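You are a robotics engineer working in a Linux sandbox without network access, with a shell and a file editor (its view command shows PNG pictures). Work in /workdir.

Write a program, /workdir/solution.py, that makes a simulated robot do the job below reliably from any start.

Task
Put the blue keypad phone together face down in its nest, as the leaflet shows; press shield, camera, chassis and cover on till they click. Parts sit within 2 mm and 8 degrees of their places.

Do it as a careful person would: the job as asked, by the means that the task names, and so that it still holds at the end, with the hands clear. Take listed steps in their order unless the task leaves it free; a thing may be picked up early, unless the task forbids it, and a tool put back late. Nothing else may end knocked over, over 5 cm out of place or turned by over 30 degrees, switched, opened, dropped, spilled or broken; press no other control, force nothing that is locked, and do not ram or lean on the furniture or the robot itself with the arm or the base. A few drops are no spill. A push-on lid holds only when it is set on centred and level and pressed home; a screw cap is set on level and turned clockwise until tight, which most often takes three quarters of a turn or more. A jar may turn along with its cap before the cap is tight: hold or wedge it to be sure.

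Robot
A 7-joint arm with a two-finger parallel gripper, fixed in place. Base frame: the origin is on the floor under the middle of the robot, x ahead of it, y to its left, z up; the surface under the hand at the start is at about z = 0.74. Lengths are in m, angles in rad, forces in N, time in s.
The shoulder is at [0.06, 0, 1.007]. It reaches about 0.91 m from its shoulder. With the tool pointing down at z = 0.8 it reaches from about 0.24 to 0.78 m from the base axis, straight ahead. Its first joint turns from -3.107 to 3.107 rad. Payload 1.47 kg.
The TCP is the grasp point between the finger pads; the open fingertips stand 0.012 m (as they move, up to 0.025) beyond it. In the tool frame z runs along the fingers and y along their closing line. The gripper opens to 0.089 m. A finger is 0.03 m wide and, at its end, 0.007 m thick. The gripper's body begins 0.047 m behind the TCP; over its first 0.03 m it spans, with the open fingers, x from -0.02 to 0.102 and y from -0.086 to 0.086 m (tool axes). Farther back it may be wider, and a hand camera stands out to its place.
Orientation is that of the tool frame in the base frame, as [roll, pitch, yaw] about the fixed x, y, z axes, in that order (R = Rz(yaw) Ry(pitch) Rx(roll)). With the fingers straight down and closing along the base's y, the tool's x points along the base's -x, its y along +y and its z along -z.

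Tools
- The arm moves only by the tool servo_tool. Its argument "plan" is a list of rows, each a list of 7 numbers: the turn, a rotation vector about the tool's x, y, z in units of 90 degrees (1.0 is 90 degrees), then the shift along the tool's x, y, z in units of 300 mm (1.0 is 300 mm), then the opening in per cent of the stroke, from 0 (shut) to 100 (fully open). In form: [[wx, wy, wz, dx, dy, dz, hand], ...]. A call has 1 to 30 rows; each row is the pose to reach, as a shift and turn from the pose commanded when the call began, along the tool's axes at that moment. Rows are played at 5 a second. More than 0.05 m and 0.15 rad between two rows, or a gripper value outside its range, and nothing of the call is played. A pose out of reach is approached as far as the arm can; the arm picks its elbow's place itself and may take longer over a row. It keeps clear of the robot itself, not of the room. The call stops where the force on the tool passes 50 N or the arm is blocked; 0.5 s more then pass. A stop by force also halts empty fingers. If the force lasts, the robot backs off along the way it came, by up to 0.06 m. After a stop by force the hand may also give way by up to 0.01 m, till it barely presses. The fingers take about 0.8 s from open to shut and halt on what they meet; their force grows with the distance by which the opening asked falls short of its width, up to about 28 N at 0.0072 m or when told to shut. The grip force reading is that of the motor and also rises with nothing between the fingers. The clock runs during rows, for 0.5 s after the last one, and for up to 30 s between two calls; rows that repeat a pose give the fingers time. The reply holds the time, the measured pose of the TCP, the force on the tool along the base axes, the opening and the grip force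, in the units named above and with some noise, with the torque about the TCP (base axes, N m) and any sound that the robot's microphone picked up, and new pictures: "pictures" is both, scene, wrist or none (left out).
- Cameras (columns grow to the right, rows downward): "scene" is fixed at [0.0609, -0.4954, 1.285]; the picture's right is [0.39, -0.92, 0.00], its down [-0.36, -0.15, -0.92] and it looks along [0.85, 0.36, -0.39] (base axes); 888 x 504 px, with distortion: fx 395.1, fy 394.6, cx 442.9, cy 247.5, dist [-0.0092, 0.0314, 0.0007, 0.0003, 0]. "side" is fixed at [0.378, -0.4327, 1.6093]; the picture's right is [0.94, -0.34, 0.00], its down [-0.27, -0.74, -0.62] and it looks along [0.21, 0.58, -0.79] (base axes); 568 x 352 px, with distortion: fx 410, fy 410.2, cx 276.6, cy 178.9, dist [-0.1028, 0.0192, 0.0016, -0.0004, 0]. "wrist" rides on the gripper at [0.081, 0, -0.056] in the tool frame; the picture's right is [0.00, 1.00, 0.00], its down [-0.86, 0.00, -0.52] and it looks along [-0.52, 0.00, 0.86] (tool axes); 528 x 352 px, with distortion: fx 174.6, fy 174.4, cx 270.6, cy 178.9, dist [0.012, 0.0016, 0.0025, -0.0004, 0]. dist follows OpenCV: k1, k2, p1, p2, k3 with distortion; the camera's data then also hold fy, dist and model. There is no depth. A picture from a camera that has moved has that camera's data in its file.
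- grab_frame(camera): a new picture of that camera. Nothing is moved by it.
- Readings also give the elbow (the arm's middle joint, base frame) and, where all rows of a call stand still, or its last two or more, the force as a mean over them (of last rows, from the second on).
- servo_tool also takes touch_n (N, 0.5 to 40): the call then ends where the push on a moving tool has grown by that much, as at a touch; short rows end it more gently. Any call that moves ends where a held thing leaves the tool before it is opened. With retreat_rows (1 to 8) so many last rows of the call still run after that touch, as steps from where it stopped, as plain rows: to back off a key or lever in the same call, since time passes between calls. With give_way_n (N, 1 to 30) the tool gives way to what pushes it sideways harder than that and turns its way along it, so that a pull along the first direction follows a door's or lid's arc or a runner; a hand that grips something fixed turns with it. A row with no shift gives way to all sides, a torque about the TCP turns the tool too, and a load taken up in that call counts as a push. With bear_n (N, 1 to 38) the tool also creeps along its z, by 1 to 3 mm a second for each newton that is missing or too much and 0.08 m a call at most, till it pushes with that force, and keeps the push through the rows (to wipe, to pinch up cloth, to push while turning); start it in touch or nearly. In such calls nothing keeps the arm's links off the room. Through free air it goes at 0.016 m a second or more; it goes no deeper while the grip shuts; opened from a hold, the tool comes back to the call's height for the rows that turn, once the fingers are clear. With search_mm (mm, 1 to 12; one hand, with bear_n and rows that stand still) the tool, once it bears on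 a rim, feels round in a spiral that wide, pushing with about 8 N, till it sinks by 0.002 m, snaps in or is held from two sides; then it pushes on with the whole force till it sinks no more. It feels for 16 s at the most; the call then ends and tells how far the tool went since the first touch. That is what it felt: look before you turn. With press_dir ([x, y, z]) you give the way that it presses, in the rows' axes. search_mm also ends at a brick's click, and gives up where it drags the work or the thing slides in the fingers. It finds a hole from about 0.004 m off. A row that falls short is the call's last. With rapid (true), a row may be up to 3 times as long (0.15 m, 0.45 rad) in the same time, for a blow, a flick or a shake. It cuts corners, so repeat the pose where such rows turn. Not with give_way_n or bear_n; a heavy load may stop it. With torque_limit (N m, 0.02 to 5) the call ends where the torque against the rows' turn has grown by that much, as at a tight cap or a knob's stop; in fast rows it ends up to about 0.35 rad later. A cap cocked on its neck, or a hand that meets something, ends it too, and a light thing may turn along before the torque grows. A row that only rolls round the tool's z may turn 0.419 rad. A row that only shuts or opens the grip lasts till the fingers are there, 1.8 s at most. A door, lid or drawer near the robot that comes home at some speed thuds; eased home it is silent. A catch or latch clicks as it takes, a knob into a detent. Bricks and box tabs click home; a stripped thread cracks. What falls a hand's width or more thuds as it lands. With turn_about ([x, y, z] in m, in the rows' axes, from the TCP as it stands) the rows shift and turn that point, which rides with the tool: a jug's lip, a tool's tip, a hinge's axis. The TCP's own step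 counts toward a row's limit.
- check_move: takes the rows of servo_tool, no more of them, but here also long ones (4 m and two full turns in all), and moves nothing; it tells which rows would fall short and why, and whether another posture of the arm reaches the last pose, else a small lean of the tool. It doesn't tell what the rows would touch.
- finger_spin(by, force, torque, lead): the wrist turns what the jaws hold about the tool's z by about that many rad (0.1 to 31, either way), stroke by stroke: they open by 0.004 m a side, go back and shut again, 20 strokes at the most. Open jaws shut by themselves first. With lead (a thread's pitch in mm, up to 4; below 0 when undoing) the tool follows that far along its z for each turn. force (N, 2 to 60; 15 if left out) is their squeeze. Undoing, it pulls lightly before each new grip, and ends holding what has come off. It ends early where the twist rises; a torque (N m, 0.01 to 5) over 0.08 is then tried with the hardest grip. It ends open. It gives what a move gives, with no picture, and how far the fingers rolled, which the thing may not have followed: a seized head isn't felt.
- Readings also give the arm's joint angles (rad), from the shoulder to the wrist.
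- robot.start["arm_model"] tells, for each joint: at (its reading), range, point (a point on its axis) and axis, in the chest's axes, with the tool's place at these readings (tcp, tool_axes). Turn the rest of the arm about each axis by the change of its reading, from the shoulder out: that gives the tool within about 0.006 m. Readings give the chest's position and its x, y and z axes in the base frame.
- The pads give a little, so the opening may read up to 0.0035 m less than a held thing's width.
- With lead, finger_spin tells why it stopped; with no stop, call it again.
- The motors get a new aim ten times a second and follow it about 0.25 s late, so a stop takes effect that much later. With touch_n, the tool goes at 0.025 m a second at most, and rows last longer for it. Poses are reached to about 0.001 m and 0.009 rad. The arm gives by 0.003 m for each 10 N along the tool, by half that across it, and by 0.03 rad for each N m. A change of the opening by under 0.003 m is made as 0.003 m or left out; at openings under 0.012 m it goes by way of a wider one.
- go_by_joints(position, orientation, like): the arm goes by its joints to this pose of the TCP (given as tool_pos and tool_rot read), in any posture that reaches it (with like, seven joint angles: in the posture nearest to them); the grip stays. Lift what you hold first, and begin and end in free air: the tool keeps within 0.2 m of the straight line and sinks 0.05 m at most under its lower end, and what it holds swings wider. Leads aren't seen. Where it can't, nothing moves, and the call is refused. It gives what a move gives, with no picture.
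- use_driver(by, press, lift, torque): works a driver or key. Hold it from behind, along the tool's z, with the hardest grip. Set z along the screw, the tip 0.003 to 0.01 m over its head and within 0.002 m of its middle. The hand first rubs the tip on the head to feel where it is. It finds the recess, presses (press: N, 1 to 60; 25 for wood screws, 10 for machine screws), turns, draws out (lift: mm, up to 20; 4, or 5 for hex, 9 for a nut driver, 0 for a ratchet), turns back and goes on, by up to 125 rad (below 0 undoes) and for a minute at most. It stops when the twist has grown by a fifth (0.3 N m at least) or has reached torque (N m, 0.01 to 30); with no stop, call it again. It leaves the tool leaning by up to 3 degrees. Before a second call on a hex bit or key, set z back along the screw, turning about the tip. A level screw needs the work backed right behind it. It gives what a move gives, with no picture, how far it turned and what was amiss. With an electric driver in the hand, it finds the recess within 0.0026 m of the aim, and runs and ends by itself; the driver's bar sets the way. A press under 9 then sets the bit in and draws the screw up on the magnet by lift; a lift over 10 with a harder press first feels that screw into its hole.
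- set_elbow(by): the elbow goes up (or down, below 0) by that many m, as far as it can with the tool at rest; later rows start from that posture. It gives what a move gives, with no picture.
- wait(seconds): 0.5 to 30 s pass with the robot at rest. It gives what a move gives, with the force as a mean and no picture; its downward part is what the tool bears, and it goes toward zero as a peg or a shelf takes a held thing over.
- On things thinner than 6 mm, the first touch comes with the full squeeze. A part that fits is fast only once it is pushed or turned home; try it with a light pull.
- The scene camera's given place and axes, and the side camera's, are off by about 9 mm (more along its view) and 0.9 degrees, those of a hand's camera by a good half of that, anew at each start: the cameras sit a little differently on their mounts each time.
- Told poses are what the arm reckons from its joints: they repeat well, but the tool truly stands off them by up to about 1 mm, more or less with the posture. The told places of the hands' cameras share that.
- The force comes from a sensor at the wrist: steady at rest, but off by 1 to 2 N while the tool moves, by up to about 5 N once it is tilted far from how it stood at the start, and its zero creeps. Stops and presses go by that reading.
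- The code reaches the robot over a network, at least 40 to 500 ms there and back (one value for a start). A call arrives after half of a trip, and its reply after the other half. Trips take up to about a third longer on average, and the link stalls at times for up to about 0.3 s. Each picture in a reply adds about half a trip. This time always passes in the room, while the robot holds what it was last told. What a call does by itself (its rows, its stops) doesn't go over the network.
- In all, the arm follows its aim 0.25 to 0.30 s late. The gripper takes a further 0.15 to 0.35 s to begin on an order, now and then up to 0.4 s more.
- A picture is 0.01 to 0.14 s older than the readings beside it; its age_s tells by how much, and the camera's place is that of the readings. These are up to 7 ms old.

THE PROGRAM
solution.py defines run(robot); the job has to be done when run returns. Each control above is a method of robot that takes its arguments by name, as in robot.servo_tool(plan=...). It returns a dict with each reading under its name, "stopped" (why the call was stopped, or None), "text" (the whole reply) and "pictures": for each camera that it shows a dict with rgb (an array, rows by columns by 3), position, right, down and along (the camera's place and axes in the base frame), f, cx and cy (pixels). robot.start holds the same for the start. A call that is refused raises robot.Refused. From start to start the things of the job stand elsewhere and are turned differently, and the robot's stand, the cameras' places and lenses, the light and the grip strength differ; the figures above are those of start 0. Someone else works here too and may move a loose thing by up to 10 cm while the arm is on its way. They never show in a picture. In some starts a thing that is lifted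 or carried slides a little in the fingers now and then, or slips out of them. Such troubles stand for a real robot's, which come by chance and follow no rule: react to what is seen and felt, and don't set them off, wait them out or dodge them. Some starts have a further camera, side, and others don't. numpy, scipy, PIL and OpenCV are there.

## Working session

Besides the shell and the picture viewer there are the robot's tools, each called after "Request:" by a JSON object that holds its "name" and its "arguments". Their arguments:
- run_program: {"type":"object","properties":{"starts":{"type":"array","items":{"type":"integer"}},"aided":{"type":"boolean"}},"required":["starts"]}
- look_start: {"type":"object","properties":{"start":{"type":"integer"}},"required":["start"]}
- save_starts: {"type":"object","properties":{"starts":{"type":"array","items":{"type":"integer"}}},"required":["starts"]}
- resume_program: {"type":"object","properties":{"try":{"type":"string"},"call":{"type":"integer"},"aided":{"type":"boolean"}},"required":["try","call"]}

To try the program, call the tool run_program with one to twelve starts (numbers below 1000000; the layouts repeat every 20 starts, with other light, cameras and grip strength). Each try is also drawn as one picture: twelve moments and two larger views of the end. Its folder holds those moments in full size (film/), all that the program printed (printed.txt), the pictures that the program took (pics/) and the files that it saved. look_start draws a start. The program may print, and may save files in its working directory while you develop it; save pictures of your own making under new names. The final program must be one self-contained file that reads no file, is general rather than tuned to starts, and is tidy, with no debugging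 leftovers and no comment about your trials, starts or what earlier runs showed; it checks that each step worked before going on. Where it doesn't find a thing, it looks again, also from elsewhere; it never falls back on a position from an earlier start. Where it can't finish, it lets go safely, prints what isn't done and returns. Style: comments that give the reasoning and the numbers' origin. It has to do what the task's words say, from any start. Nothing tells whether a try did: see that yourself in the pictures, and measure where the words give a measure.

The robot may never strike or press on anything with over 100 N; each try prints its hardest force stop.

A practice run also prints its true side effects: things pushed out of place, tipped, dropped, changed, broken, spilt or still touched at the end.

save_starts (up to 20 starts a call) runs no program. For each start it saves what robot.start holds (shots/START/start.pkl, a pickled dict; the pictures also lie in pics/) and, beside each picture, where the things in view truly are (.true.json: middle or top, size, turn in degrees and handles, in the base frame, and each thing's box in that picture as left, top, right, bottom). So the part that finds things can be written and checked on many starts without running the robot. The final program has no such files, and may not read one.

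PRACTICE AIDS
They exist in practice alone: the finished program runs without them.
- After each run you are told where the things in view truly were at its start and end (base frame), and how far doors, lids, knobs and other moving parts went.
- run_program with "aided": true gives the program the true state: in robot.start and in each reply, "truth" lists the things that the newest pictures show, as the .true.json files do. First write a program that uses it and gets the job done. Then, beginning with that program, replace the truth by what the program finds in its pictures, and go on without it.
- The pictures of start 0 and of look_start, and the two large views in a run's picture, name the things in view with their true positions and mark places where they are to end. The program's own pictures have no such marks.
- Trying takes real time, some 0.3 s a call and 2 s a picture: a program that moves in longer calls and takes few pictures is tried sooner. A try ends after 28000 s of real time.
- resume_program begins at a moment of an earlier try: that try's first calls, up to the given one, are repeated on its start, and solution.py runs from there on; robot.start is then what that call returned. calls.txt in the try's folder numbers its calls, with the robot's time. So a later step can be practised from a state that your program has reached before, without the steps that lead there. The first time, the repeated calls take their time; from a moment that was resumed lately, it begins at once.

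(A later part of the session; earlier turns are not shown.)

```bash
cd /workdir && ls && wc -l src/* && cat src/a_head.py src/b_shapes.py
```

```text
X012.npy
X14.npy
build.py
dev.py
dev2.py
geo.py
lib0.py
mont.py
nests.pkl
o3.txt
old_vision.py
pics
r1.py
r2.py
r3.py
r4.py
refine.py
runs
shots
sm.sh
solution.py
src
src_v1
src_v2
start0
survey.py
survey2.py
t1.py
t10.py
t11.py
t2.py
t3.py
t4.py
t5.py
t6.py
t7.py
t8.py
t9.py
v
x_land.py
z_dev.py
z_names.py
   49 src/a_head.py
   38 src/b_shapes.py
   87 src/c_parts.py
  239 src/d_vision.py
  182 src/e_arm.py
   83 src/f_parts.py
  529 src/g_job.py
 1207 total
from collections import namedtuple

import cv2
import numpy as np
from scipy.optimize import least_squares
from scipy.spatial.transform import Rotation


# ---------------------------------------------------------------------------------------------
# Poses: 4 x 4 matrices, lengths in mm
# ---------------------------------------------------------------------------------------------

def pose(x=0.0, y=0.0, z=0.0, yaw=0.0):
    T = np.eye(4)
    T[:2, :2] = [[np.cos(yaw), -np.sin(yaw)], [np.sin(yaw), np.cos(yaw)]]
    T[:3, 3] = x, y, z
    return T


def twist(v):
    """The pose of a shift v[:3] and a rotation vector v[3:]."""
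    T = pose(*v[:3])
    T[:3, :3] = Rotation.from_rotvec(v[3:]).as_matrix()
    return T


def untwist(T):
    return np.r_[T[:3, 3], Rotation.from_matrix(T[:3, :3]).as_rotvec()]


def inv(T):
    return np.linalg.inv(T)


def apply(T, points):
    return np.asarray(points, float) @ T[:3, :3].T + T[:3, 3]


def yaw_of(T):
    return np.arctan2(T[1, 0], T[0, 0])


def wrap(angle, period=2 * np.pi):
    return (angle + period / 2) % period - period / 2


def unit(angle):
    return np.array([np.cos(angle), np.sin(angle)])


# ---------------------------------------------------------------------------------------------
# Drawings of the things: upright prisms and flat prints
# ---------------------------------------------------------------------------------------------

Solid = namedtuple('Solid', 'outlines z0 z1 top sides')


def rect(w, h, x=0.0, y=0.0, r=0.0):
    """Counter-clockwise outline of a rectangle about (x, y) with corner radius r."""
    arc = np.linspace(0, np.pi / 2, 6) if r else [0.0]
    corners = [(1, 1), (-1, 1), (-1, -1), (1, -1)]
    return np.array([np.array([x + i * (w / 2 - r), y + j * (h / 2 - r)])
                     + r * unit(a + k * np.pi / 2) for k, (i, j) in enumerate(corners) for a in arc])


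def disc(d, x=0.0, y=0.0):
    return rect(d, d, x, y, d / 2)


def arrow(w, h, x, y):
    """A triangle that points along +y from its base at y."""
    return np.array([[x - w / 2, y], [x + w / 2, y], [x, y + h]])


def dim(colour, by):
    return tuple(int(by * c) for c in colour)


def prism(outline, z0, z1, top, side=None, holes=()):
    """The walls of holes get less light than the outer ones."""
    side = side or dim(top, 0.8)
    return Solid([outline] + [hole[::-1] for hole in holes], z0, z1, top,
                 [side] + [dim(side, 0.5)] * len(holes))


def flat(outline, z, colour):
    return prism(outline, z, z, colour)
```

```bash
cd /workdir && cat src/c_parts.py src/d_vision.py
```

```text
# The makers' sizes and prints, in mm, measured in rectified close-ups. A part's frame sits in the
# middle of its underside, y toward the phone's top end. Colours are as seen in white light.
MAT, TABLE = (125, 125, 125), (75, 105, 125)
BLACK, RED, GOLD, STEEL = (45, 45, 45), (175, 60, 50), (190, 160, 105), (165, 165, 150)
BLUE, GREEN, CREAM, WHITE = (65, 95, 145), (50, 95, 65), (190, 185, 165), (205, 205, 195)
CORNERS = [(1, 1), (-1, 1), (-1, -1), (1, -1)]


def fence(w, h, x, y):
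    """The low wall that rings a seat on the board."""
    return prism(rect(w + 1.4, h + 1.4, x, y), 1, 2.3, (52, 55, 52), (32, 32, 32), [rect(w, h, x, y)])


def corner_walls(w, h, y, length, thick, z0, z1, top, side):
    """Eight short walls at the corners of a seat of w by h."""
    walls = [(length, thick, (w - length) / 2, (h + thick) / 2),
             (thick, length, (w + thick) / 2, (h - length) / 2)]
    return [prism(rect(a, b, i * dx, y + j * dy), z0, z1, top, side)
            for i, j in CORNERS for a, b, dx, dy in walls]


def key_mat(length, rows, colour, arrow_y):
    return [prism(rect(42, length, r=2), 2.8, 4, colour), flat(arrow(4, 4, -6.2, arrow_y), 4, RED),
            *[flat(disc(3.2, x, y), 4, (55, 55, 55)) for x in (-12.5, 0, 12.5) for y in rows]]


NEST = [prism(rect(95.3, 167.4), -13.5, -8.6, (130, 135, 135), (70, 75, 75)),
        flat(arrow(18, 12, 0, 69.3), -8.6, RED),
        *[flat(disc(6.8, 39.9 * i, 76 * j), -6.6, STEEL) for i, j in CORNERS],
        prism(rect(63.7, 129.6), -8.6, -0.3, CREAM, (130, 125, 110)),
        *corner_walls(55.8, 121.7, 0, 22.5, 3.5, -0.3, 3.6, (191, 186, 166), (130, 125, 110))]

SHELL_INSIDE = rect(49.2, 115.4, r=5.8)
KEY_HOLES = [rect(38.6, 12.5, 0, -5.5, 1), rect(38.6, 36.3, 0, -33, 1)]
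DECK, WELL = rect(51.1, 117.7, r=7.2), rect(36, 52.6, 0, -9.2)
DRAWINGS = {
    'shell': [prism(rect(54, 120, r=8), 0, 2.8, BLUE, (66, 95, 145), [SHELL_INSIDE]),
              prism(rect(50.6, 116.6, r=6.5), 2.8, 5.8, BLUE, (66, 95, 145), [SHELL_INSIDE]),
              prism(SHELL_INSIDE, 0, 1.2, (55, 55, 55), None, KEY_HOLES),
              *[flat(hole, 0.2, (105, 105, 100)) for hole in KEY_HOLES],
              flat(rect(38.4, 38.3, 0, 25, 0.7), 1.2, (135, 150, 148)),
              flat(rect(11.8, 3.8, 0, 51.3), 1.2, (125, 120, 108))],
    'menu pad': key_mat(15, [0], (115, 170, 115), 1.7),
    'number pad': key_mat(39, [-14.55, -4.85, 4.85, 14.55], WHITE, 14.5),
    'earpiece': [prism(rect(16, 7), 0, 3, BLACK), flat(rect(6.3, 4.2, r=0.7), 3, (145, 145, 135)),
                 flat(rect(2.1, 2.8, -5.5), 3, GOLD), flat(rect(2.1, 2.8, 5.5), 3, GOLD)],
    'screen': [prism(rect(41, 41), 0, 3, (190, 190, 180)), flat(arrow(6.4, 6, 0, 12), 3, RED),
               flat(rect(20, 11, 0, -14.4), 3, (200, 140, 50))],
    'board': [prism(rect(48, 113.6, r=5.5), 0, 1, GREEN),
              fence(11.5, 11.5, -15.1, 47.3), fence(10.5, 10.5, 0, 47.3),
              fence(11.5, 9.5, 15.1, 47.3), fence(23.4, 16.5, 0, -46.3),
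              flat(rect(28.6, 14.6, 0, 27.2), 1, (45, 78, 55)), flat(rect(23, 16, 0, -46.3), 1, (45, 78, 55)),
              flat(rect(8.1, 8.1, 0, 47.3), 1, BLACK), flat(rect(9.3, 9.3, -6.7, 27.3), 1, BLACK),
              flat(rect(8, 6.9, 6.4, 27.3), 1, BLACK), flat(rect(25, 14.7, 0, -9), 1, BLACK),
              *[flat(rect(2.4, 3.4, x, y), 1, GOLD) for x in (-5.5, -0.8, 3.95) for y in (-6.2, -11.85)],
              prism(rect(11.2, 3.8, 0, 11.1), 1, 2.5, BLACK),
              *[flat(rect(2, 3.2, x, 11.1), 2.5, GOLD) for x in (-3.45, 0, 3.45)],
              *corner_walls(31.4, 17.4, 27.2, 5, 0.6, 1, 2.3, STEEL, STEEL),
              *corner_walls(26.5, 16.6, -9, 5, 0.6, 1, 2.6, STEEL, STEEL)],
    'camera': [prism(rect(9, 9), 0, 5, (58, 56, 58), (30, 30, 30)), flat(disc(6.4), 5, (60, 60, 68)),
               flat(disc(3.1), 5, (75, 85, 115))],
    'shield': [prism(rect(30, 16), 0, 3, STEEL),
               *[flat(disc(1.3, x, y), 3, BLACK) for x in (-8.9, 0, 8.9) for y in (-3.9, 3.9)]],
    'motor': [prism(disc(10), 0, 4, (150, 148, 135)), flat(disc(7.6), 4, RED)],
    'torch': [prism(rect(10, 8), 0, 5, WHITE), flat(disc(5), 5, (165, 165, 150)),
              flat(disc(3), 5, (205, 185, 75))],
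    'SIM': [prism(rect(25, 15), 0, 1, (225, 190, 50)), flat(rect(11, 4.4), 1, (150, 125, 35)),
            flat(np.array([[8.4, -7.2], [12.2, -7.2], [12.2, -3.4]]), 1, BLACK)],
    'speaker': [prism(rect(22, 15), 0, 4, BLACK), flat(rect(18.4, 11.3, r=5), 4, STEEL),
                flat(rect(14.8, 7.7, r=3.6), 4, (190, 125, 65))],
    'chassis': [prism(rect(53.7, 120, r=8), 0, 5.9, (150, 150, 145), (150, 150, 145), [DECK]),
                prism(DECK, 4.6, 7.5, (60, 60, 60), (60, 60, 60), [WELL]), flat(WELL, 4.6, (50, 50, 50)),
                flat(rect(28.3, 19.1, 0, -9.6), 4.6, (70, 70, 70)),
                flat(rect(29.4, 11.6, 0, 26.2), 7.5, (230, 230, 215)),
                flat(rect(22, 6.5, 0, 26.2), 7.5, (165, 165, 155)),
                flat(rect(6.7, 6.7, 0, 47), 7.5, (25, 25, 25)),
                flat(rect(6.7, 5.8, 15.1, 47), 7.5, (25, 25, 25))],
    'battery': [prism(rect(34, 50), 0, 5, (195, 195, 188), (110, 110, 110)),
                flat(rect(33.4, 9.9, 0, 19.85), 5, (62, 112, 102)),
                *[flat(rect(2.4, 4.5, x, 21.6), 5, GOLD) for x in (-3.7, 0, 3.7)],
                flat(rect(20.6, 4.7, 0, -17.7), 5, (115, 115, 110))],
    'cover': [prism(rect(53.8, 119.8, r=8.3), 1, 6, (58, 90, 145)),
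              flat(rect(27.5, 12.5, 6.45, 46.9, 1.2), 6, (38, 38, 36)),
              flat(disc(6.4, 0, 46.9), 6, (58, 65, 82)), flat(disc(5.5, 14.8, 46.9), 6, (225, 218, 165)),
              *[flat(rect(17, 1.2, 0, y), 6, (70, 75, 90)) for y in (-43.4, -45.8, -48.2)]],
}

# ---------------------------------------------------------------------------------------------
# Seeing: draw a thing into a picture, and move it till drawing and picture agree
# ---------------------------------------------------------------------------------------------

FINE = 4            # drawings are made this much finer than the picture, then averaged down
LENS_BLUR = 0.7     # px; how soft an edge is in the hand camera's pictures

# How far a fit may stray from its first guess (mm and rad, along the thing's own axes).
FLAT = (10, 10, 0.01, 1e-4, 1e-4, 0.3)      # lies level at a known height
LEVEL = (10, 10, 10, 1e-4, 1e-4, 0.3)       # lies level
FREE = (10, 10, 10, 0.2, 0.2, 0.3)

Fit = namedtuple('Fit', 'pose score seen info')


class View:
    """A picture, freed of lens distortion, with the camera's pose and the pixels it can trust."""

    def __init__(self, picture):
        self.K = np.array([[picture['f'], 0, picture['cx']],
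                           [0, picture.get('fy', picture['f']), picture['cy']], [0, 0, 1.0]])
        h, w = picture['rgb'].shape[:2]
        u, v = cv2.initUndistortRectifyMap(self.K, np.array(picture.get('dist', [0.0] * 5), float),
                                           None, self.K, (w, h), cv2.CV_32FC1)
        self.rgb = cv2.remap(picture['rgb'].astype(np.float32), u, v, cv2.INTER_CUBIC,
                             borderMode=cv2.BORDER_REPLICATE)
        self.clear = ((u > 1) & (u < w - 2) & (v > 1) & (v < h - 2)).astype(np.uint8)
        axes = np.array([picture['right'], picture['down'], picture['along']], float).T
        self.told = pose(*(1000 * np.array(picture['position'], float)))
        self.told[:3, :3] = Rotation.from_matrix(axes).as_matrix()
        self.camera = self.told

    def project(self, T, points):
        """Pixels of points given in the frame T; what is behind the lens lands far outside."""
        q = apply(inv(self.camera) @ T, points)
        return (q[:, :2] / np.maximum(q[:, 2:], 5.0)) * self.K.diagonal()[:2] + self.K[:2, 2]

    def hide(self, T, corners):
        """Distrust the pixels that a convex body covers."""
        hull = cv2.convexHull(np.round(self.project(T, corners) * 16).astype(np.int32))
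        cv2.fillConvexPoly(self.clear, hull, 0, shift=4)

    def plan(self, T, size, scale):
        """The picture as a map of the plane z = 0 of T, `scale` mm a pixel, and its valid part."""
        w, h = (int(round(s / scale)) for s in size)
        to_plane = np.array([[scale, 0, -scale * (w - 1) / 2], [0, -scale, scale * (h - 1) / 2],
                             [0, 0, 0], [0, 0, 1]])
        H = self.K @ (inv(self.camera) @ T)[:3] @ to_plane
        flags = cv2.INTER_LINEAR | cv2.WARP_INVERSE_MAP
        ahead = H[2, 0] * np.arange(w) + H[2, 1] * np.arange(h)[:, None] + H[2, 2] > 0
        valid = cv2.warpPerspective(self.clear * 255, H, (w, h), flags=flags) > 250
        return cv2.warpPerspective(self.rgb, H, (w, h), flags=flags), valid & ahead


def draw(view, things, box):
    """Paints things [(solids, pose)] from the bottom up into the pixel box (u0, v0, u1, v1).

    Gives a fine image of face numbers, and for each number (thing's index, colour, height).
    Going up slab by slab hides what is hidden, as the camera is above all of them.
    """
    u0, v0, u1, v1 = box
    image = np.zeros(((v1 - v0) * FINE, (u1 - u0) * FINE), np.uint8)
    faces = {None: 0}
    eyes = [apply(inv(T), view.camera[:3, 3])[:2] for _, T in things]

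    def pixels(T, outline, z):
        uv = view.project(T, np.c_[outline, np.full(len(outline), z)])
        return np.round(((uv - (u0, v0) + 0.5) * FINE - 0.5) * 16).astype(np.int32)

    def number(*face):
        return faces.setdefault(face, len(faces))

    solids = [(i, T, s) for i, (group, T) in enumerate(things) for s in group]
    levels = sorted({round(T[2, 3] + z, 1) for _, T, s in solids for z in (s.z0, s.z1)})
    for below, level in zip([-np.inf] + levels, levels):
        tops = []
        for i, T, s in solids:
            foot, head = round(T[2, 3] + s.z0, 1), round(T[2, 3] + s.z1, 1)
            if foot <= below and level <= head:
                za, zb = s.z0 + below - foot, s.z1 + level - head
                for o, side in zip(s.outlines, s.sides):
                    edge, sight = np.roll(o, -1, 0) - o, eyes[i] - o
                    facing = edge[:, 1] * sight[:, 0] > edge[:, 0] * sight[:, 1]
                    a, b = pixels(T, o, za), pixels(T, o, zb)
                    n = number(i, side, (s.z0 + s.z1) / 2)
                    for quad in np.stack([a, np.roll(a, -1, 0), np.roll(b, -1, 0), b], 1)[facing]:
                        cv2.fillConvexPoly(image, quad, n, shift=4)
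            if head == level:
                tops.append(([pixels(T, o, s.z1) for o in s.outlines], number(i, s.top, s.z1)))
        for outlines, n in tops:
            cv2.fillPoly(image, outlines, n, shift=4)
    return image, list(faces)[1:]


def blur(image, sigma):
    return cv2.GaussianBlur(image, (0, 0), sigma).reshape(image.shape)


def corners_of(solids):
    return np.vstack([np.c_[s.outlines[0], np.full(len(s.outlines[0]), z)]
                      for s in solids for z in (s.z0, s.z1)])


def compare(view, solids, T, ground, others, sigma):
    """Compares a picture with the drawing of a thing before the colour `ground`, among `others`.

    Light and colour cast are unknown, so each face's colour is fitted, and only edges are compared
    (a band-pass at `sigma` px), which leaves out soft shadows. Gives the normal equations for a
    better pose, the edges' correlation under the drawing's own colours, and the share in view.
    """
    corners = corners_of(solids)
    uv = view.project(T, corners)
    size, margin = view.clear.shape[::-1], int(3 * sigma + 5)
    u0, v0 = np.clip(uv.min(0) - margin, 0, size).astype(int)
    u1, v1 = np.clip(uv.max(0) + margin, 0, size).astype(int)
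    unseen = np.zeros((6, 6)), np.zeros(6), 0.0, 0.0
    if min(u1 - u0, v1 - v0) < 2 * margin:
        return unseen
    fine, faces = draw(view, [(solids, T), *others], (u0, v0, u1, v1))

    def share(numbers):
        table = np.zeros(256, np.uint8)
        table[numbers] = 255
        small = cv2.resize(cv2.LUT(fine, table), (u1 - u0, v1 - v0), interpolation=cv2.INTER_AREA)
        return small.astype(np.float32) / 255

    paints = {ground: [0]}
    for n, (_, colour, _) in enumerate(faces, 1):
        paints.setdefault(colour, []).append(n)
    own = share([n for n, face in enumerate(faces, 1) if face[0] == 0]) > 0
    clear = view.clear[v0:v1, u0:u1].astype(np.float32)
    reach = 2 * int(1.5 * sigma + 2) + 1
    near = (cv2.dilate(own.astype(np.uint8), np.ones((reach, reach))) > 0) & (clear > 0)
    if near.sum() < 40:
        return unseen
    weights = [blur(clear, s)[..., None] + 1e-4 for s in (sigma, 2 * sigma + 1.5)]

    def edges(image):
        image = image * clear[..., None]
        return blur(image, sigma) / weights[0] - blur(image, 2 * sigma + 1.5) / weights[1]

    picture = view.rgb[v0:v1, u0:u1]
    shares = blur(np.dstack([share(numbers) for numbers in paints.values()]), LENS_BLUR)
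    drawn = np.array(list(paints), np.float32)
    drawn *= picture[near].mean(0) / (shares[near] @ drawn).mean(0)
    basis = edges(shares)
    A, b = basis[near], edges(picture)[near]
    expected = A @ drawn
    # Far from the right pose, free colours could fit by swapping light and dark, so the coarse
    # steps keep close to the drawing's own.
    stiff = np.diag(0.1 / sigma + max(sigma - 1, 0) * np.square(A).sum(0))
    colours = drawn + np.linalg.solve(A.T @ A + stiff, A.T @ (b - expected))
    model = basis @ colours.astype(np.float32)
    error = b - model[near]

    # How each pixel's point on the thing moves in the picture with each of the six freedoms.
    heights = np.full(256, -99, np.float32)
    heights[1:len(faces) + 1] = [z if i == 0 else -99 for i, _, z in faces]
    height = heights[fine[FINE // 2::FINE, FINE // 2::FINE]]
    height = np.maximum(cv2.dilate(height, np.ones((3, 3))), corners[:, 2].min())[near]
    v, u = np.nonzero(near)
    rays = np.c_[u + u0, v + v0, np.ones(len(u))] @ inv(view.K).T
    eye = inv(T) @ view.camera
    depth = (height - eye[2, 3]) / (rays @ eye[2, :3])
    points = apply(eye, rays * depth[:, None])
    du, dv = (np.gradient(model, axis=k)[near] * view.K[1 - k, 1 - k] for k in (1, 0))
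    slope = np.stack([du, dv, -du * rays[:, :1] - dv * rays[:, 1:2]], -1) @ eye[:3, :3].T
    slope /= -depth[:, None, None]
    J = np.concatenate([slope, np.cross(points[:, None], slope)], -1).reshape(-1, 6)

    # Large errors are edges that the drawing lacks, and count less. Neighbouring pixels and the
    # three colours share their errors, about ten to one.
    miss = np.linalg.norm(error, axis=1)
    trust = np.repeat(1 / (1 + (miss / (4 * np.median(miss) + 1e-3)) ** 2), 3)
    trust /= 10 * np.mean(miss ** 2) + 1e-3
    score = (expected * b).sum() / np.sqrt((expected ** 2).sum() * (b ** 2).sum() + 1e-9)
    hull = cv2.convexHull((uv - (u0, v0)).astype(np.float32))
    inside = cv2.fillConvexPoly(np.zeros_like(clear), hull.astype(np.int32), 1)
    seen = min(1.0, (inside * clear).sum() / cv2.contourArea(hull))
    return J.T @ (J * trust[:, None]), J.T @ (trust * error.ravel()), float(score), float(seen)


def fit(views, solids, guess, ground, others=(), spread=FLAT, coarse=2.5):
    """Refines a pose in all views at once; makes good an error of about twice `coarse` px."""
    T, prior = guess, np.diag(1 / np.square(spread))
    for sigma in [s for s in (4.0, 4.0, 2.5, 2.5, 1.5, 1.5) if s <= coarse] + [0.7] * 4:
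        H, g, scores, seen = zip(*(compare(view, solids, T, ground, others, sigma) for view in views))
        T = T @ twist(np.linalg.solve(sum(H) + prior, sum(g) + prior @ untwist(inv(T) @ guess)))
    return Fit(T, np.dot(scores, seen) / (sum(seen) + 1e-9), max(seen), sum(H))


def search(view, solids, ground, around, radius, turn=np.pi, count=3):
    """The likeliest poses of a thing within `radius` mm and `turn` rad of the pose `around`.

    The thing's plan is slid over the picture's plan, both in the logarithm of brightness: there
    light and colour cast drop out, and the contrast of an edge can be matched too.
    """
    corners = corners_of(solids)
    half, top = np.linalg.norm(corners[:, :2], axis=1).max(), max(s.z1 for s in solids)
    scale = max(half / 22, 0.7)
    n = int(half / scale) + 4
    side = 2 * (n + int(radius / scale)) + 1
    plan, valid = view.plan(around @ pose(z=top), (side * scale,) * 2, scale / 2)
    plan, valid = (cv2.resize(a.astype(np.float32), (side, side), interpolation=cv2.INTER_AREA)
                   for a in (plan, valid))
    if not valid.any():
        return []

    def edges(image, weight):
        image = np.log(np.maximum(image, 0) + 0.1 * image[weight > 0].mean()) * weight[..., None]
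        sharp, soft = (blur(image, s) / (blur(weight, s)[..., None] + 1e-4) for s in (1, 3))
        band = (sharp - soft) * weight[..., None]
        return band - 0.5 * band.mean(2, keepdims=True)     # shadows change brightness, not hue

    plan = edges(plan, valid)
    energy = np.square(plan).sum(2)
    found = []
    for yaw in np.linspace(-turn, turn, 2 * int(turn * half / scale / 3) + 1) if turn else [0.0]:
        image = np.full(((2 * n + 1) * FINE,) * 2 + (3,), ground, np.float32)
        for s in sorted(solids, key=lambda s: s.z1):
            outlines = [(o @ pose(yaw=yaw)[:2, :2].T * (1, -1) / scale + n + 0.5) * FINE - 0.5
                        for o in s.outlines]
            cv2.fillPoly(image, [np.round(16 * o).astype(np.int32) for o in outlines], s.top, shift=4)
        image = cv2.resize(image, (2 * n + 1,) * 2, interpolation=cv2.INTER_AREA)
        area = cv2.dilate((np.abs(image - ground).sum(2) > 1).astype(np.float32), np.ones((5, 5)))
        pattern = edges(image, np.ones_like(area)) * area[..., None]
        match = 2 * cv2.matchTemplate(plan, pattern, cv2.TM_CCORR) / (
            cv2.matchTemplate(energy, area, cv2.TM_CCORR) + np.square(pattern).sum())
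        for _ in range(count):
            _, best, _, (u, v) = cv2.minMaxLoc(match)
            cv2.circle(match, (u, v), n // 2, -1, -1)
            x, y = (np.array([u, v]) + n - side // 2) * (scale, -scale)
            found.append((best, x, y, yaw))
    chosen = []
    for best, x, y, yaw in sorted(found, reverse=True):
        if all(np.hypot(x - a, y - b) > half / 2 or abs(wrap(yaw - c)) > 0.6 for _, a, b, c in chosen):
            chosen.append((best, x, y, yaw))
    return [(best, around @ pose(x, y, 0, yaw)) for best, x, y, yaw in chosen[:count]]
```

```bash
cd /workdir && cat src/e_arm.py src/f_parts.py
```

```text
# ---------------------------------------------------------------------------------------------
# The arm
# ---------------------------------------------------------------------------------------------

SHOULDER = np.array([60.0, 0.0, 1007.0])
STROKE = 88.8       # mm between the open fingers
FINGER = 15.0       # half of a finger's width


def hand(heading, lean=0.0):
    """The tool pointing down with its camera toward `heading`; a lean tips the fingers that way."""
    return pose(yaw=heading) @ twist([0, 0, 0, 0, -lean, 0]) @ np.diag([1.0, -1, -1, 1])


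def tip(opening):
    """How far the fingertips stand beyond the TCP: they swing on links of 55 mm."""
    return np.sqrt(55 ** 2 - (opening / 2 - 9) ** 2) - 29.85


def above(T, height):
    return pose(z=height) @ T


def box(x, y, z):
    return [(a, b, c) for a in x for b in y for c in z]


def toe_height(T, opening):
    """The height of the lowest corner of the fingertips, which are 7 mm thick."""
    side = opening / 2 + 7
    return apply(T, box((-FINGER, FINGER), (-side, side), (tip(opening),)))[:, 2].min()


def raised(T, height):
    """The tool pose T, lifted if need be to have the fingertips at `height` whatever the opening."""
    return above(T, max(0, height - toe_height(T, 18)))


def bearing(T):
    return np.arctan2(T[1, 3] - SHOULDER[1], T[0, 3] - SHOULDER[0])


def wrist_turn(T):
    """About the last joint's angle: the camera's heading, counted from straight outward."""
    return wrap(yaw_of(T) - bearing(T))


def reachable(T):
    """The wrist sits 267 mm behind the TCP and 76 mm off its axis, at most 647 mm from the shoulder;
    7 mm of that are kept in hand. The last joint stops at 3.05 rad."""
    x, y, z = apply(inv(T), SHOULDER)
    return np.hypot(np.hypot(x, y) - 76, z + 267) < 640 and abs(wrist_turn(T)) < 2.8


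class Hitch(Exception):
    """A step went wrong, and may be tried again."""


class Arm:
    """Moves in base coordinates. Rows count from the pose last commanded, which is kept in `aim`."""

    def __init__(self, robot):
        self.robot = robot
        self.clicks = 0
        self.read(robot.start)
        self.aim, self.asked = self.tool, self.opening
        self.mount = None               # the hand camera's told pose in the tool frame
        self.mount_error = np.eye(4)    # its true pose in the told one

    def read(self, reply):
        self.reply = reply
        self.tool = pose(*(1000 * np.array(reply['tool_pos'], float)))
        self.tool[:3, :3] = Rotation.from_euler('xyz', reply['tool_rot']).as_matrix()
        self.opening = 1000 * reply['opening']
        self.force = np.array(reply['contact_force'], float)
        self.clicks += sum(reply.get('text', '').count(word) for word in ('snap', 'click'))

    def play(self, poses, **options):
        """Runs through poses, five a second; tells whether nothing stopped it."""
        for first in range(0, len(poses), 30):
            chunk = poses[first:first + 30]
            steps = [untwist(inv(self.aim) @ T) for T in chunk]
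            percent = float(np.clip(100 * self.asked / STROKE, 0, 100))
            plan = [[*(s[3:] / (np.pi / 2)).tolist(), *(s[:3] / 300).tolist(), percent] for s in steps]
            self.read(self.robot.servo_tool(plan=plan, **options))
            if self.reply['stopped'] or 'out of reach' in self.reply['text']:
                self.aim = self.tool
                return False
            self.aim = chunk[-1]
        return True

    @staticmethod
    def line(A, B, step):
        """Poses from A to B, `step` mm apart at most and eased at both ends. The hand turns by way
        of straight outward, since the last joint can't pass the opposite heading."""
        turn = wrist_turn(B) - wrist_turn(A) + wrap(bearing(B) - bearing(A))
        tilt = untwist(inv(A) @ pose(yaw=-turn) @ B)[3:]
        shift = B[:3, 3] - A[:3, 3]
        rows = max(np.linalg.norm(shift) / step, (abs(turn) + np.linalg.norm(tilt)) / 0.13)
        count = int(np.ceil(rows)) + (2 if rows > 1 else 0)
        speeds = [min(k + 1, count - k, 3) for k in range(max(count, 1))]
        poses = []
        for t in np.cumsum(speeds) / np.sum(speeds):
            T = pose(yaw=t * turn) @ A @ twist([0, 0, 0, *(t * tilt)])
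            T[:3, 3] = A[:3, 3] + t * shift
            poses.append(T)
        return poses

    def go(self, *stops, step=25.0, opening=None, **options):
        """Goes through the given poses in straight lines and comes to rest."""
        if opening is not None:
            self.asked = opening
        poses = [self.aim]
        for T in stops:
            poses += self.line(poses[-1], T, step)
        if not self.play(poses[1:] + poses[-1:], **options):
            raise Hitch(self.reply['stopped'] or 'out of reach')

    def go_by_joints(self, T):
        """To T with the elbow up and the last joint near the middle of its range."""
        rpy = Rotation.from_matrix(T[:3, :3]).as_euler('xyz')
        self.read(self.robot.go_by_joints(position=(T[:3, 3] / 1000).tolist(), orientation=rpy.tolist(),
                                          like=[float(bearing(T)), 0, 0, 1.9, 0, 1.3, 0]))
        self.aim = self.tool

    def grip(self, opening):
        self.asked = opening
        self.play([self.aim] * 5)

    def holds(self):
        """Empty fingers get to within 0.7 mm of the opening asked."""
        return self.opening > self.asked + 1.8

    def miss(self, T, lever):
        """How far off T the fingertips are: along x, y and z, and by the turn at `lever` mm."""
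        point = (0, 0, tip(self.opening))
        shift = apply(self.tool, point) - apply(T, point)
        return np.r_[shift, lever * untwist(self.tool @ inv(T))[5]]

    def land(self, T, within, lever, tries=24):
        """Comes to rest about `within` mm from T. The joints move in steps worth 0.5 to 1 mm, which
        leaves a scatter of 0.3 mm, so the hand hops anew till its reading is good."""
        for k in range(tries):
            miss = np.abs(self.miss(T, lever))
            if max(*(miss[:2] + 0.5 * miss[3]), miss[2] / 2) < within * (1 + k / 16):
                return True
            self.aim = self.aim @ twist(0.6 * untwist(inv(self.aim) @ self.tool))
            if not self.play([above(T, 3), above(T, 3), T, T]):
                return False
        return False

    def feel(self, depth, force=2.0, step=1.0):
        """Sinks by `depth` mm at most, till the push has grown by `force`; tells whether it has."""
        count = int(np.ceil(depth / step))
        return not self.play([above(self.aim, -depth * (k + 1) / count) for k in range(count)],
                             touch_n=force)

    def sound_height(self, depth):
        """The height of what the fingertips meet within `depth` mm, or None. A stop may leave them
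        a joint's step clear of it, so they go down again, by 1 mm or about 2.5 N."""
        if not self.feel(depth):
            return None
        self.play([above(self.aim, -1)] * 2)
        return toe_height(self.tool, self.opening)

    def look(self, width=0.0, margin=1.0):
        """A picture from the hand, less what its fingers hide when they hold a thing of `width`."""
        view = View(self.robot.grab_frame(camera='wrist')['pictures']['wrist'])
        if self.mount is None:
            self.mount = inv(self.tool) @ view.told
        view.tool = view.told @ inv(self.mount)
        view.camera = view.told @ self.mount_error
        y, z, m = max(self.opening, width) / 2, tip(self.opening), margin
        for side in (1, -1):
            pad = box((-FINGER - m, FINGER + m), (side * (y - m), side * (y + 7 + m)), (z - 45, z + m))
            rib = box((-8 - m, 8 + m), (side * (y + 6), side * (y + 14 + m)), (z - 45, z - 9 + m))
            link = box((-18 - m, 18 + m), (side * (y + 4 - m), side * (y + 20 + m)), (z - 45, z - 38 + m))
            for body in (pad, rib, link + box((-18, 18), (side * 6, side * 88), (-60, -50))):
                view.hide(view.tool, body)
        view.hide(view.tool, box((-22, 22 + m), (-50, 50), (-70, -45 + m)))
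        return view

# ---------------------------------------------------------------------------------------------
# The parts in the leaflet's order, and how to hold them
# ---------------------------------------------------------------------------------------------

Q = np.pi / 2

# size: width, length and height.      seat: its place in its carrier's frame, clicked home.
# turn, shift: the hand's heading off the part's y, and its offset that way, which keep the fingers
#     off what already sits round the seat.
# tips: the fingertips' height over the part's foot. The pads end 1.5 mm short of the tips, so the
#     tips go about 3.5 mm down the part's side.
# rim, deck: how high over the seat its fence stands, and what lies under the fingers there.
# pat: where shut fingers meet this part and no other.
Part = namedtuple('Part', 'size carrier seat turn shift tips rim deck pat')
PARTS = {
    'shell':      Part((54, 120, 5.8), 'nest', (0, 0, 0), 0, 0, 0.3, 3.6, 0, (0, 25, 1.2)),
    'menu pad':   Part((42, 15, 4), 'shell', (0, -5.5, 0), 0, 0, 0.3, 1.2, 5.8, (0, 0, 3.9)),
    'number pad': Part((42, 39, 4), 'shell', (0, -33, 0), 0, 0, 0.3, 1.2, 5.8, (0, 0, 3.9)),
    'earpiece':   Part((16, 7, 3), 'shell', (0, 51.3, 1.2), 0, -10, -0.6, 1.5, 1.5, (0, -2.5, 2.7)),
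    'screen':     Part((41, 41, 3), 'shell', (0, 25, 1.2), 0, 0, -0.6, 1.5, 4.6, (0, 0, 2.7)),
    'board':      Part((48, 114, 1), 'shell', (0, 0, 4.2), 0, 0, -2.3, 1.6, 1.6, (0, -27, 1)),
    'camera':     Part((9, 9, 5), 'board', (0, 47.3, 1), 0, -8, 1.0, 1.4, 1.4, (0, 0, 4.2)),
    'shield':     Part((30, 16, 3), 'board', (0, 27.2, 1), 0, 0, -0.4, 1.4, 1.4, (0, 0, 3)),
    'motor':      Part((10, 10, 4), 'board', (-15.1, 47.3, 1), -Q, -7, 0.4, 1.4, 3, (-10, 0, 3.4)),
    'torch':      Part((10, 8, 5), 'board', (15.1, 47.3, 1), Q, -7, 0.8, 1.4, 3, (10, 0, 4.2)),
    'SIM':        Part((25, 15, 1), 'board', (0, -9, 1), 0, 0, -2.3, 1.5, 1.5, (0, 0, 1.3)),
    'speaker':    Part((22, 15, 4), 'board', (0, -46.3, 1), 0, 0, 0.4, 1.4, 1.4, (0, 0, 4.1)),
    'chassis':    Part((54, 120, 7.5), 'shell', (0, 0, 3.6), 0, 0, 1.8, 4, 0, (0, 4, 4.5)),
    'battery':    Part((34, 50, 5), 'chassis', (0, -9.2, 4.9), 0, 0, 1.3, 2.7, 2.7, (0, 0, 5.2)),
    'cover':      Part((54, 120, 6), 'chassis', (0, 0, 5.4), 0, 0, 2.0, 4.5, 0, (0, 0, 6)),
}
PUSH_FITS = ('camera', 'shield', 'chassis', 'cover')
PROUD = 1.1             # a push fit stands this much higher till it has clicked
SQUEEZE = 3.5           # asking for this much under a part's width grips it with about 18 N

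# Parts that look the same after a share of a turn are taken to have turned as little as may be.
TURN_SEEN = {'motor': 0, 'camera': Q / 2, 'earpiece': Q, 'shield': Q, 'torch': Q, 'speaker': Q}

Grip = namedtuple('Grip', 'tool width')         # the tool's pose in the part's frame; the opening


def is_long(name):
    return PARTS[name].size[1] > 100


def grip_on(name, lean, shift, skew=0.0):
    """A grip across the part. A leaning finger dips only its near corner, the toe; that goes 4 mm
    past the point to be held."""
    part = PARTS[name]
    heading = Q + part.turn + skew
    toe = 4.0 if lean else FINGER
    width = part.size[1 if part.turn else 0] / np.cos(skew) + 2 * toe * abs(np.tan(skew))
    held = pose(*(shift * unit(Q + part.turn)), part.tips)
    return Grip(held @ hand(heading, lean) @ pose(FINGER - toe, 0, -tip(width)), width)


def seated(name):
    """The drawing of a part with the dark gap that rings it in its seat."""
    w, h, _ = PARTS[name].size
    gap = rect(w + 1.6, h + 1.6, r=5 if name in ('motor', 'board') else 0)
    return [flat(gap, 0.1, (30, 30, 30)), *DRAWINGS[name]]


def gripped(name, grip):
    """The drawing of a part in the hand; a narrow one is in the fingers' shadow."""
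    return [s._replace(top=dim(s.top, 0.3 if grip.width < 12 else 1)) for s in DRAWINGS[name]]


def spread_for(name, spread):
    """The motor is round: pictures tell nothing of its turn."""
    return spread[:5] + (1e-4,) if name == 'motor' else spread


def distance(A, B):
    return np.linalg.norm(A[:2, 3] - B[:2, 3])


def misfit(name, A, B):
    """How far a corner of the part is carried, along x or y, from the pose A to the pose B."""
    w, h, _ = PARTS[name].size
    corners = box((-w / 2, w / 2), (-h / 2, h / 2), (0,))
    return np.abs(apply(inv(A) @ B, corners) - corners)[:, :2].max()
```

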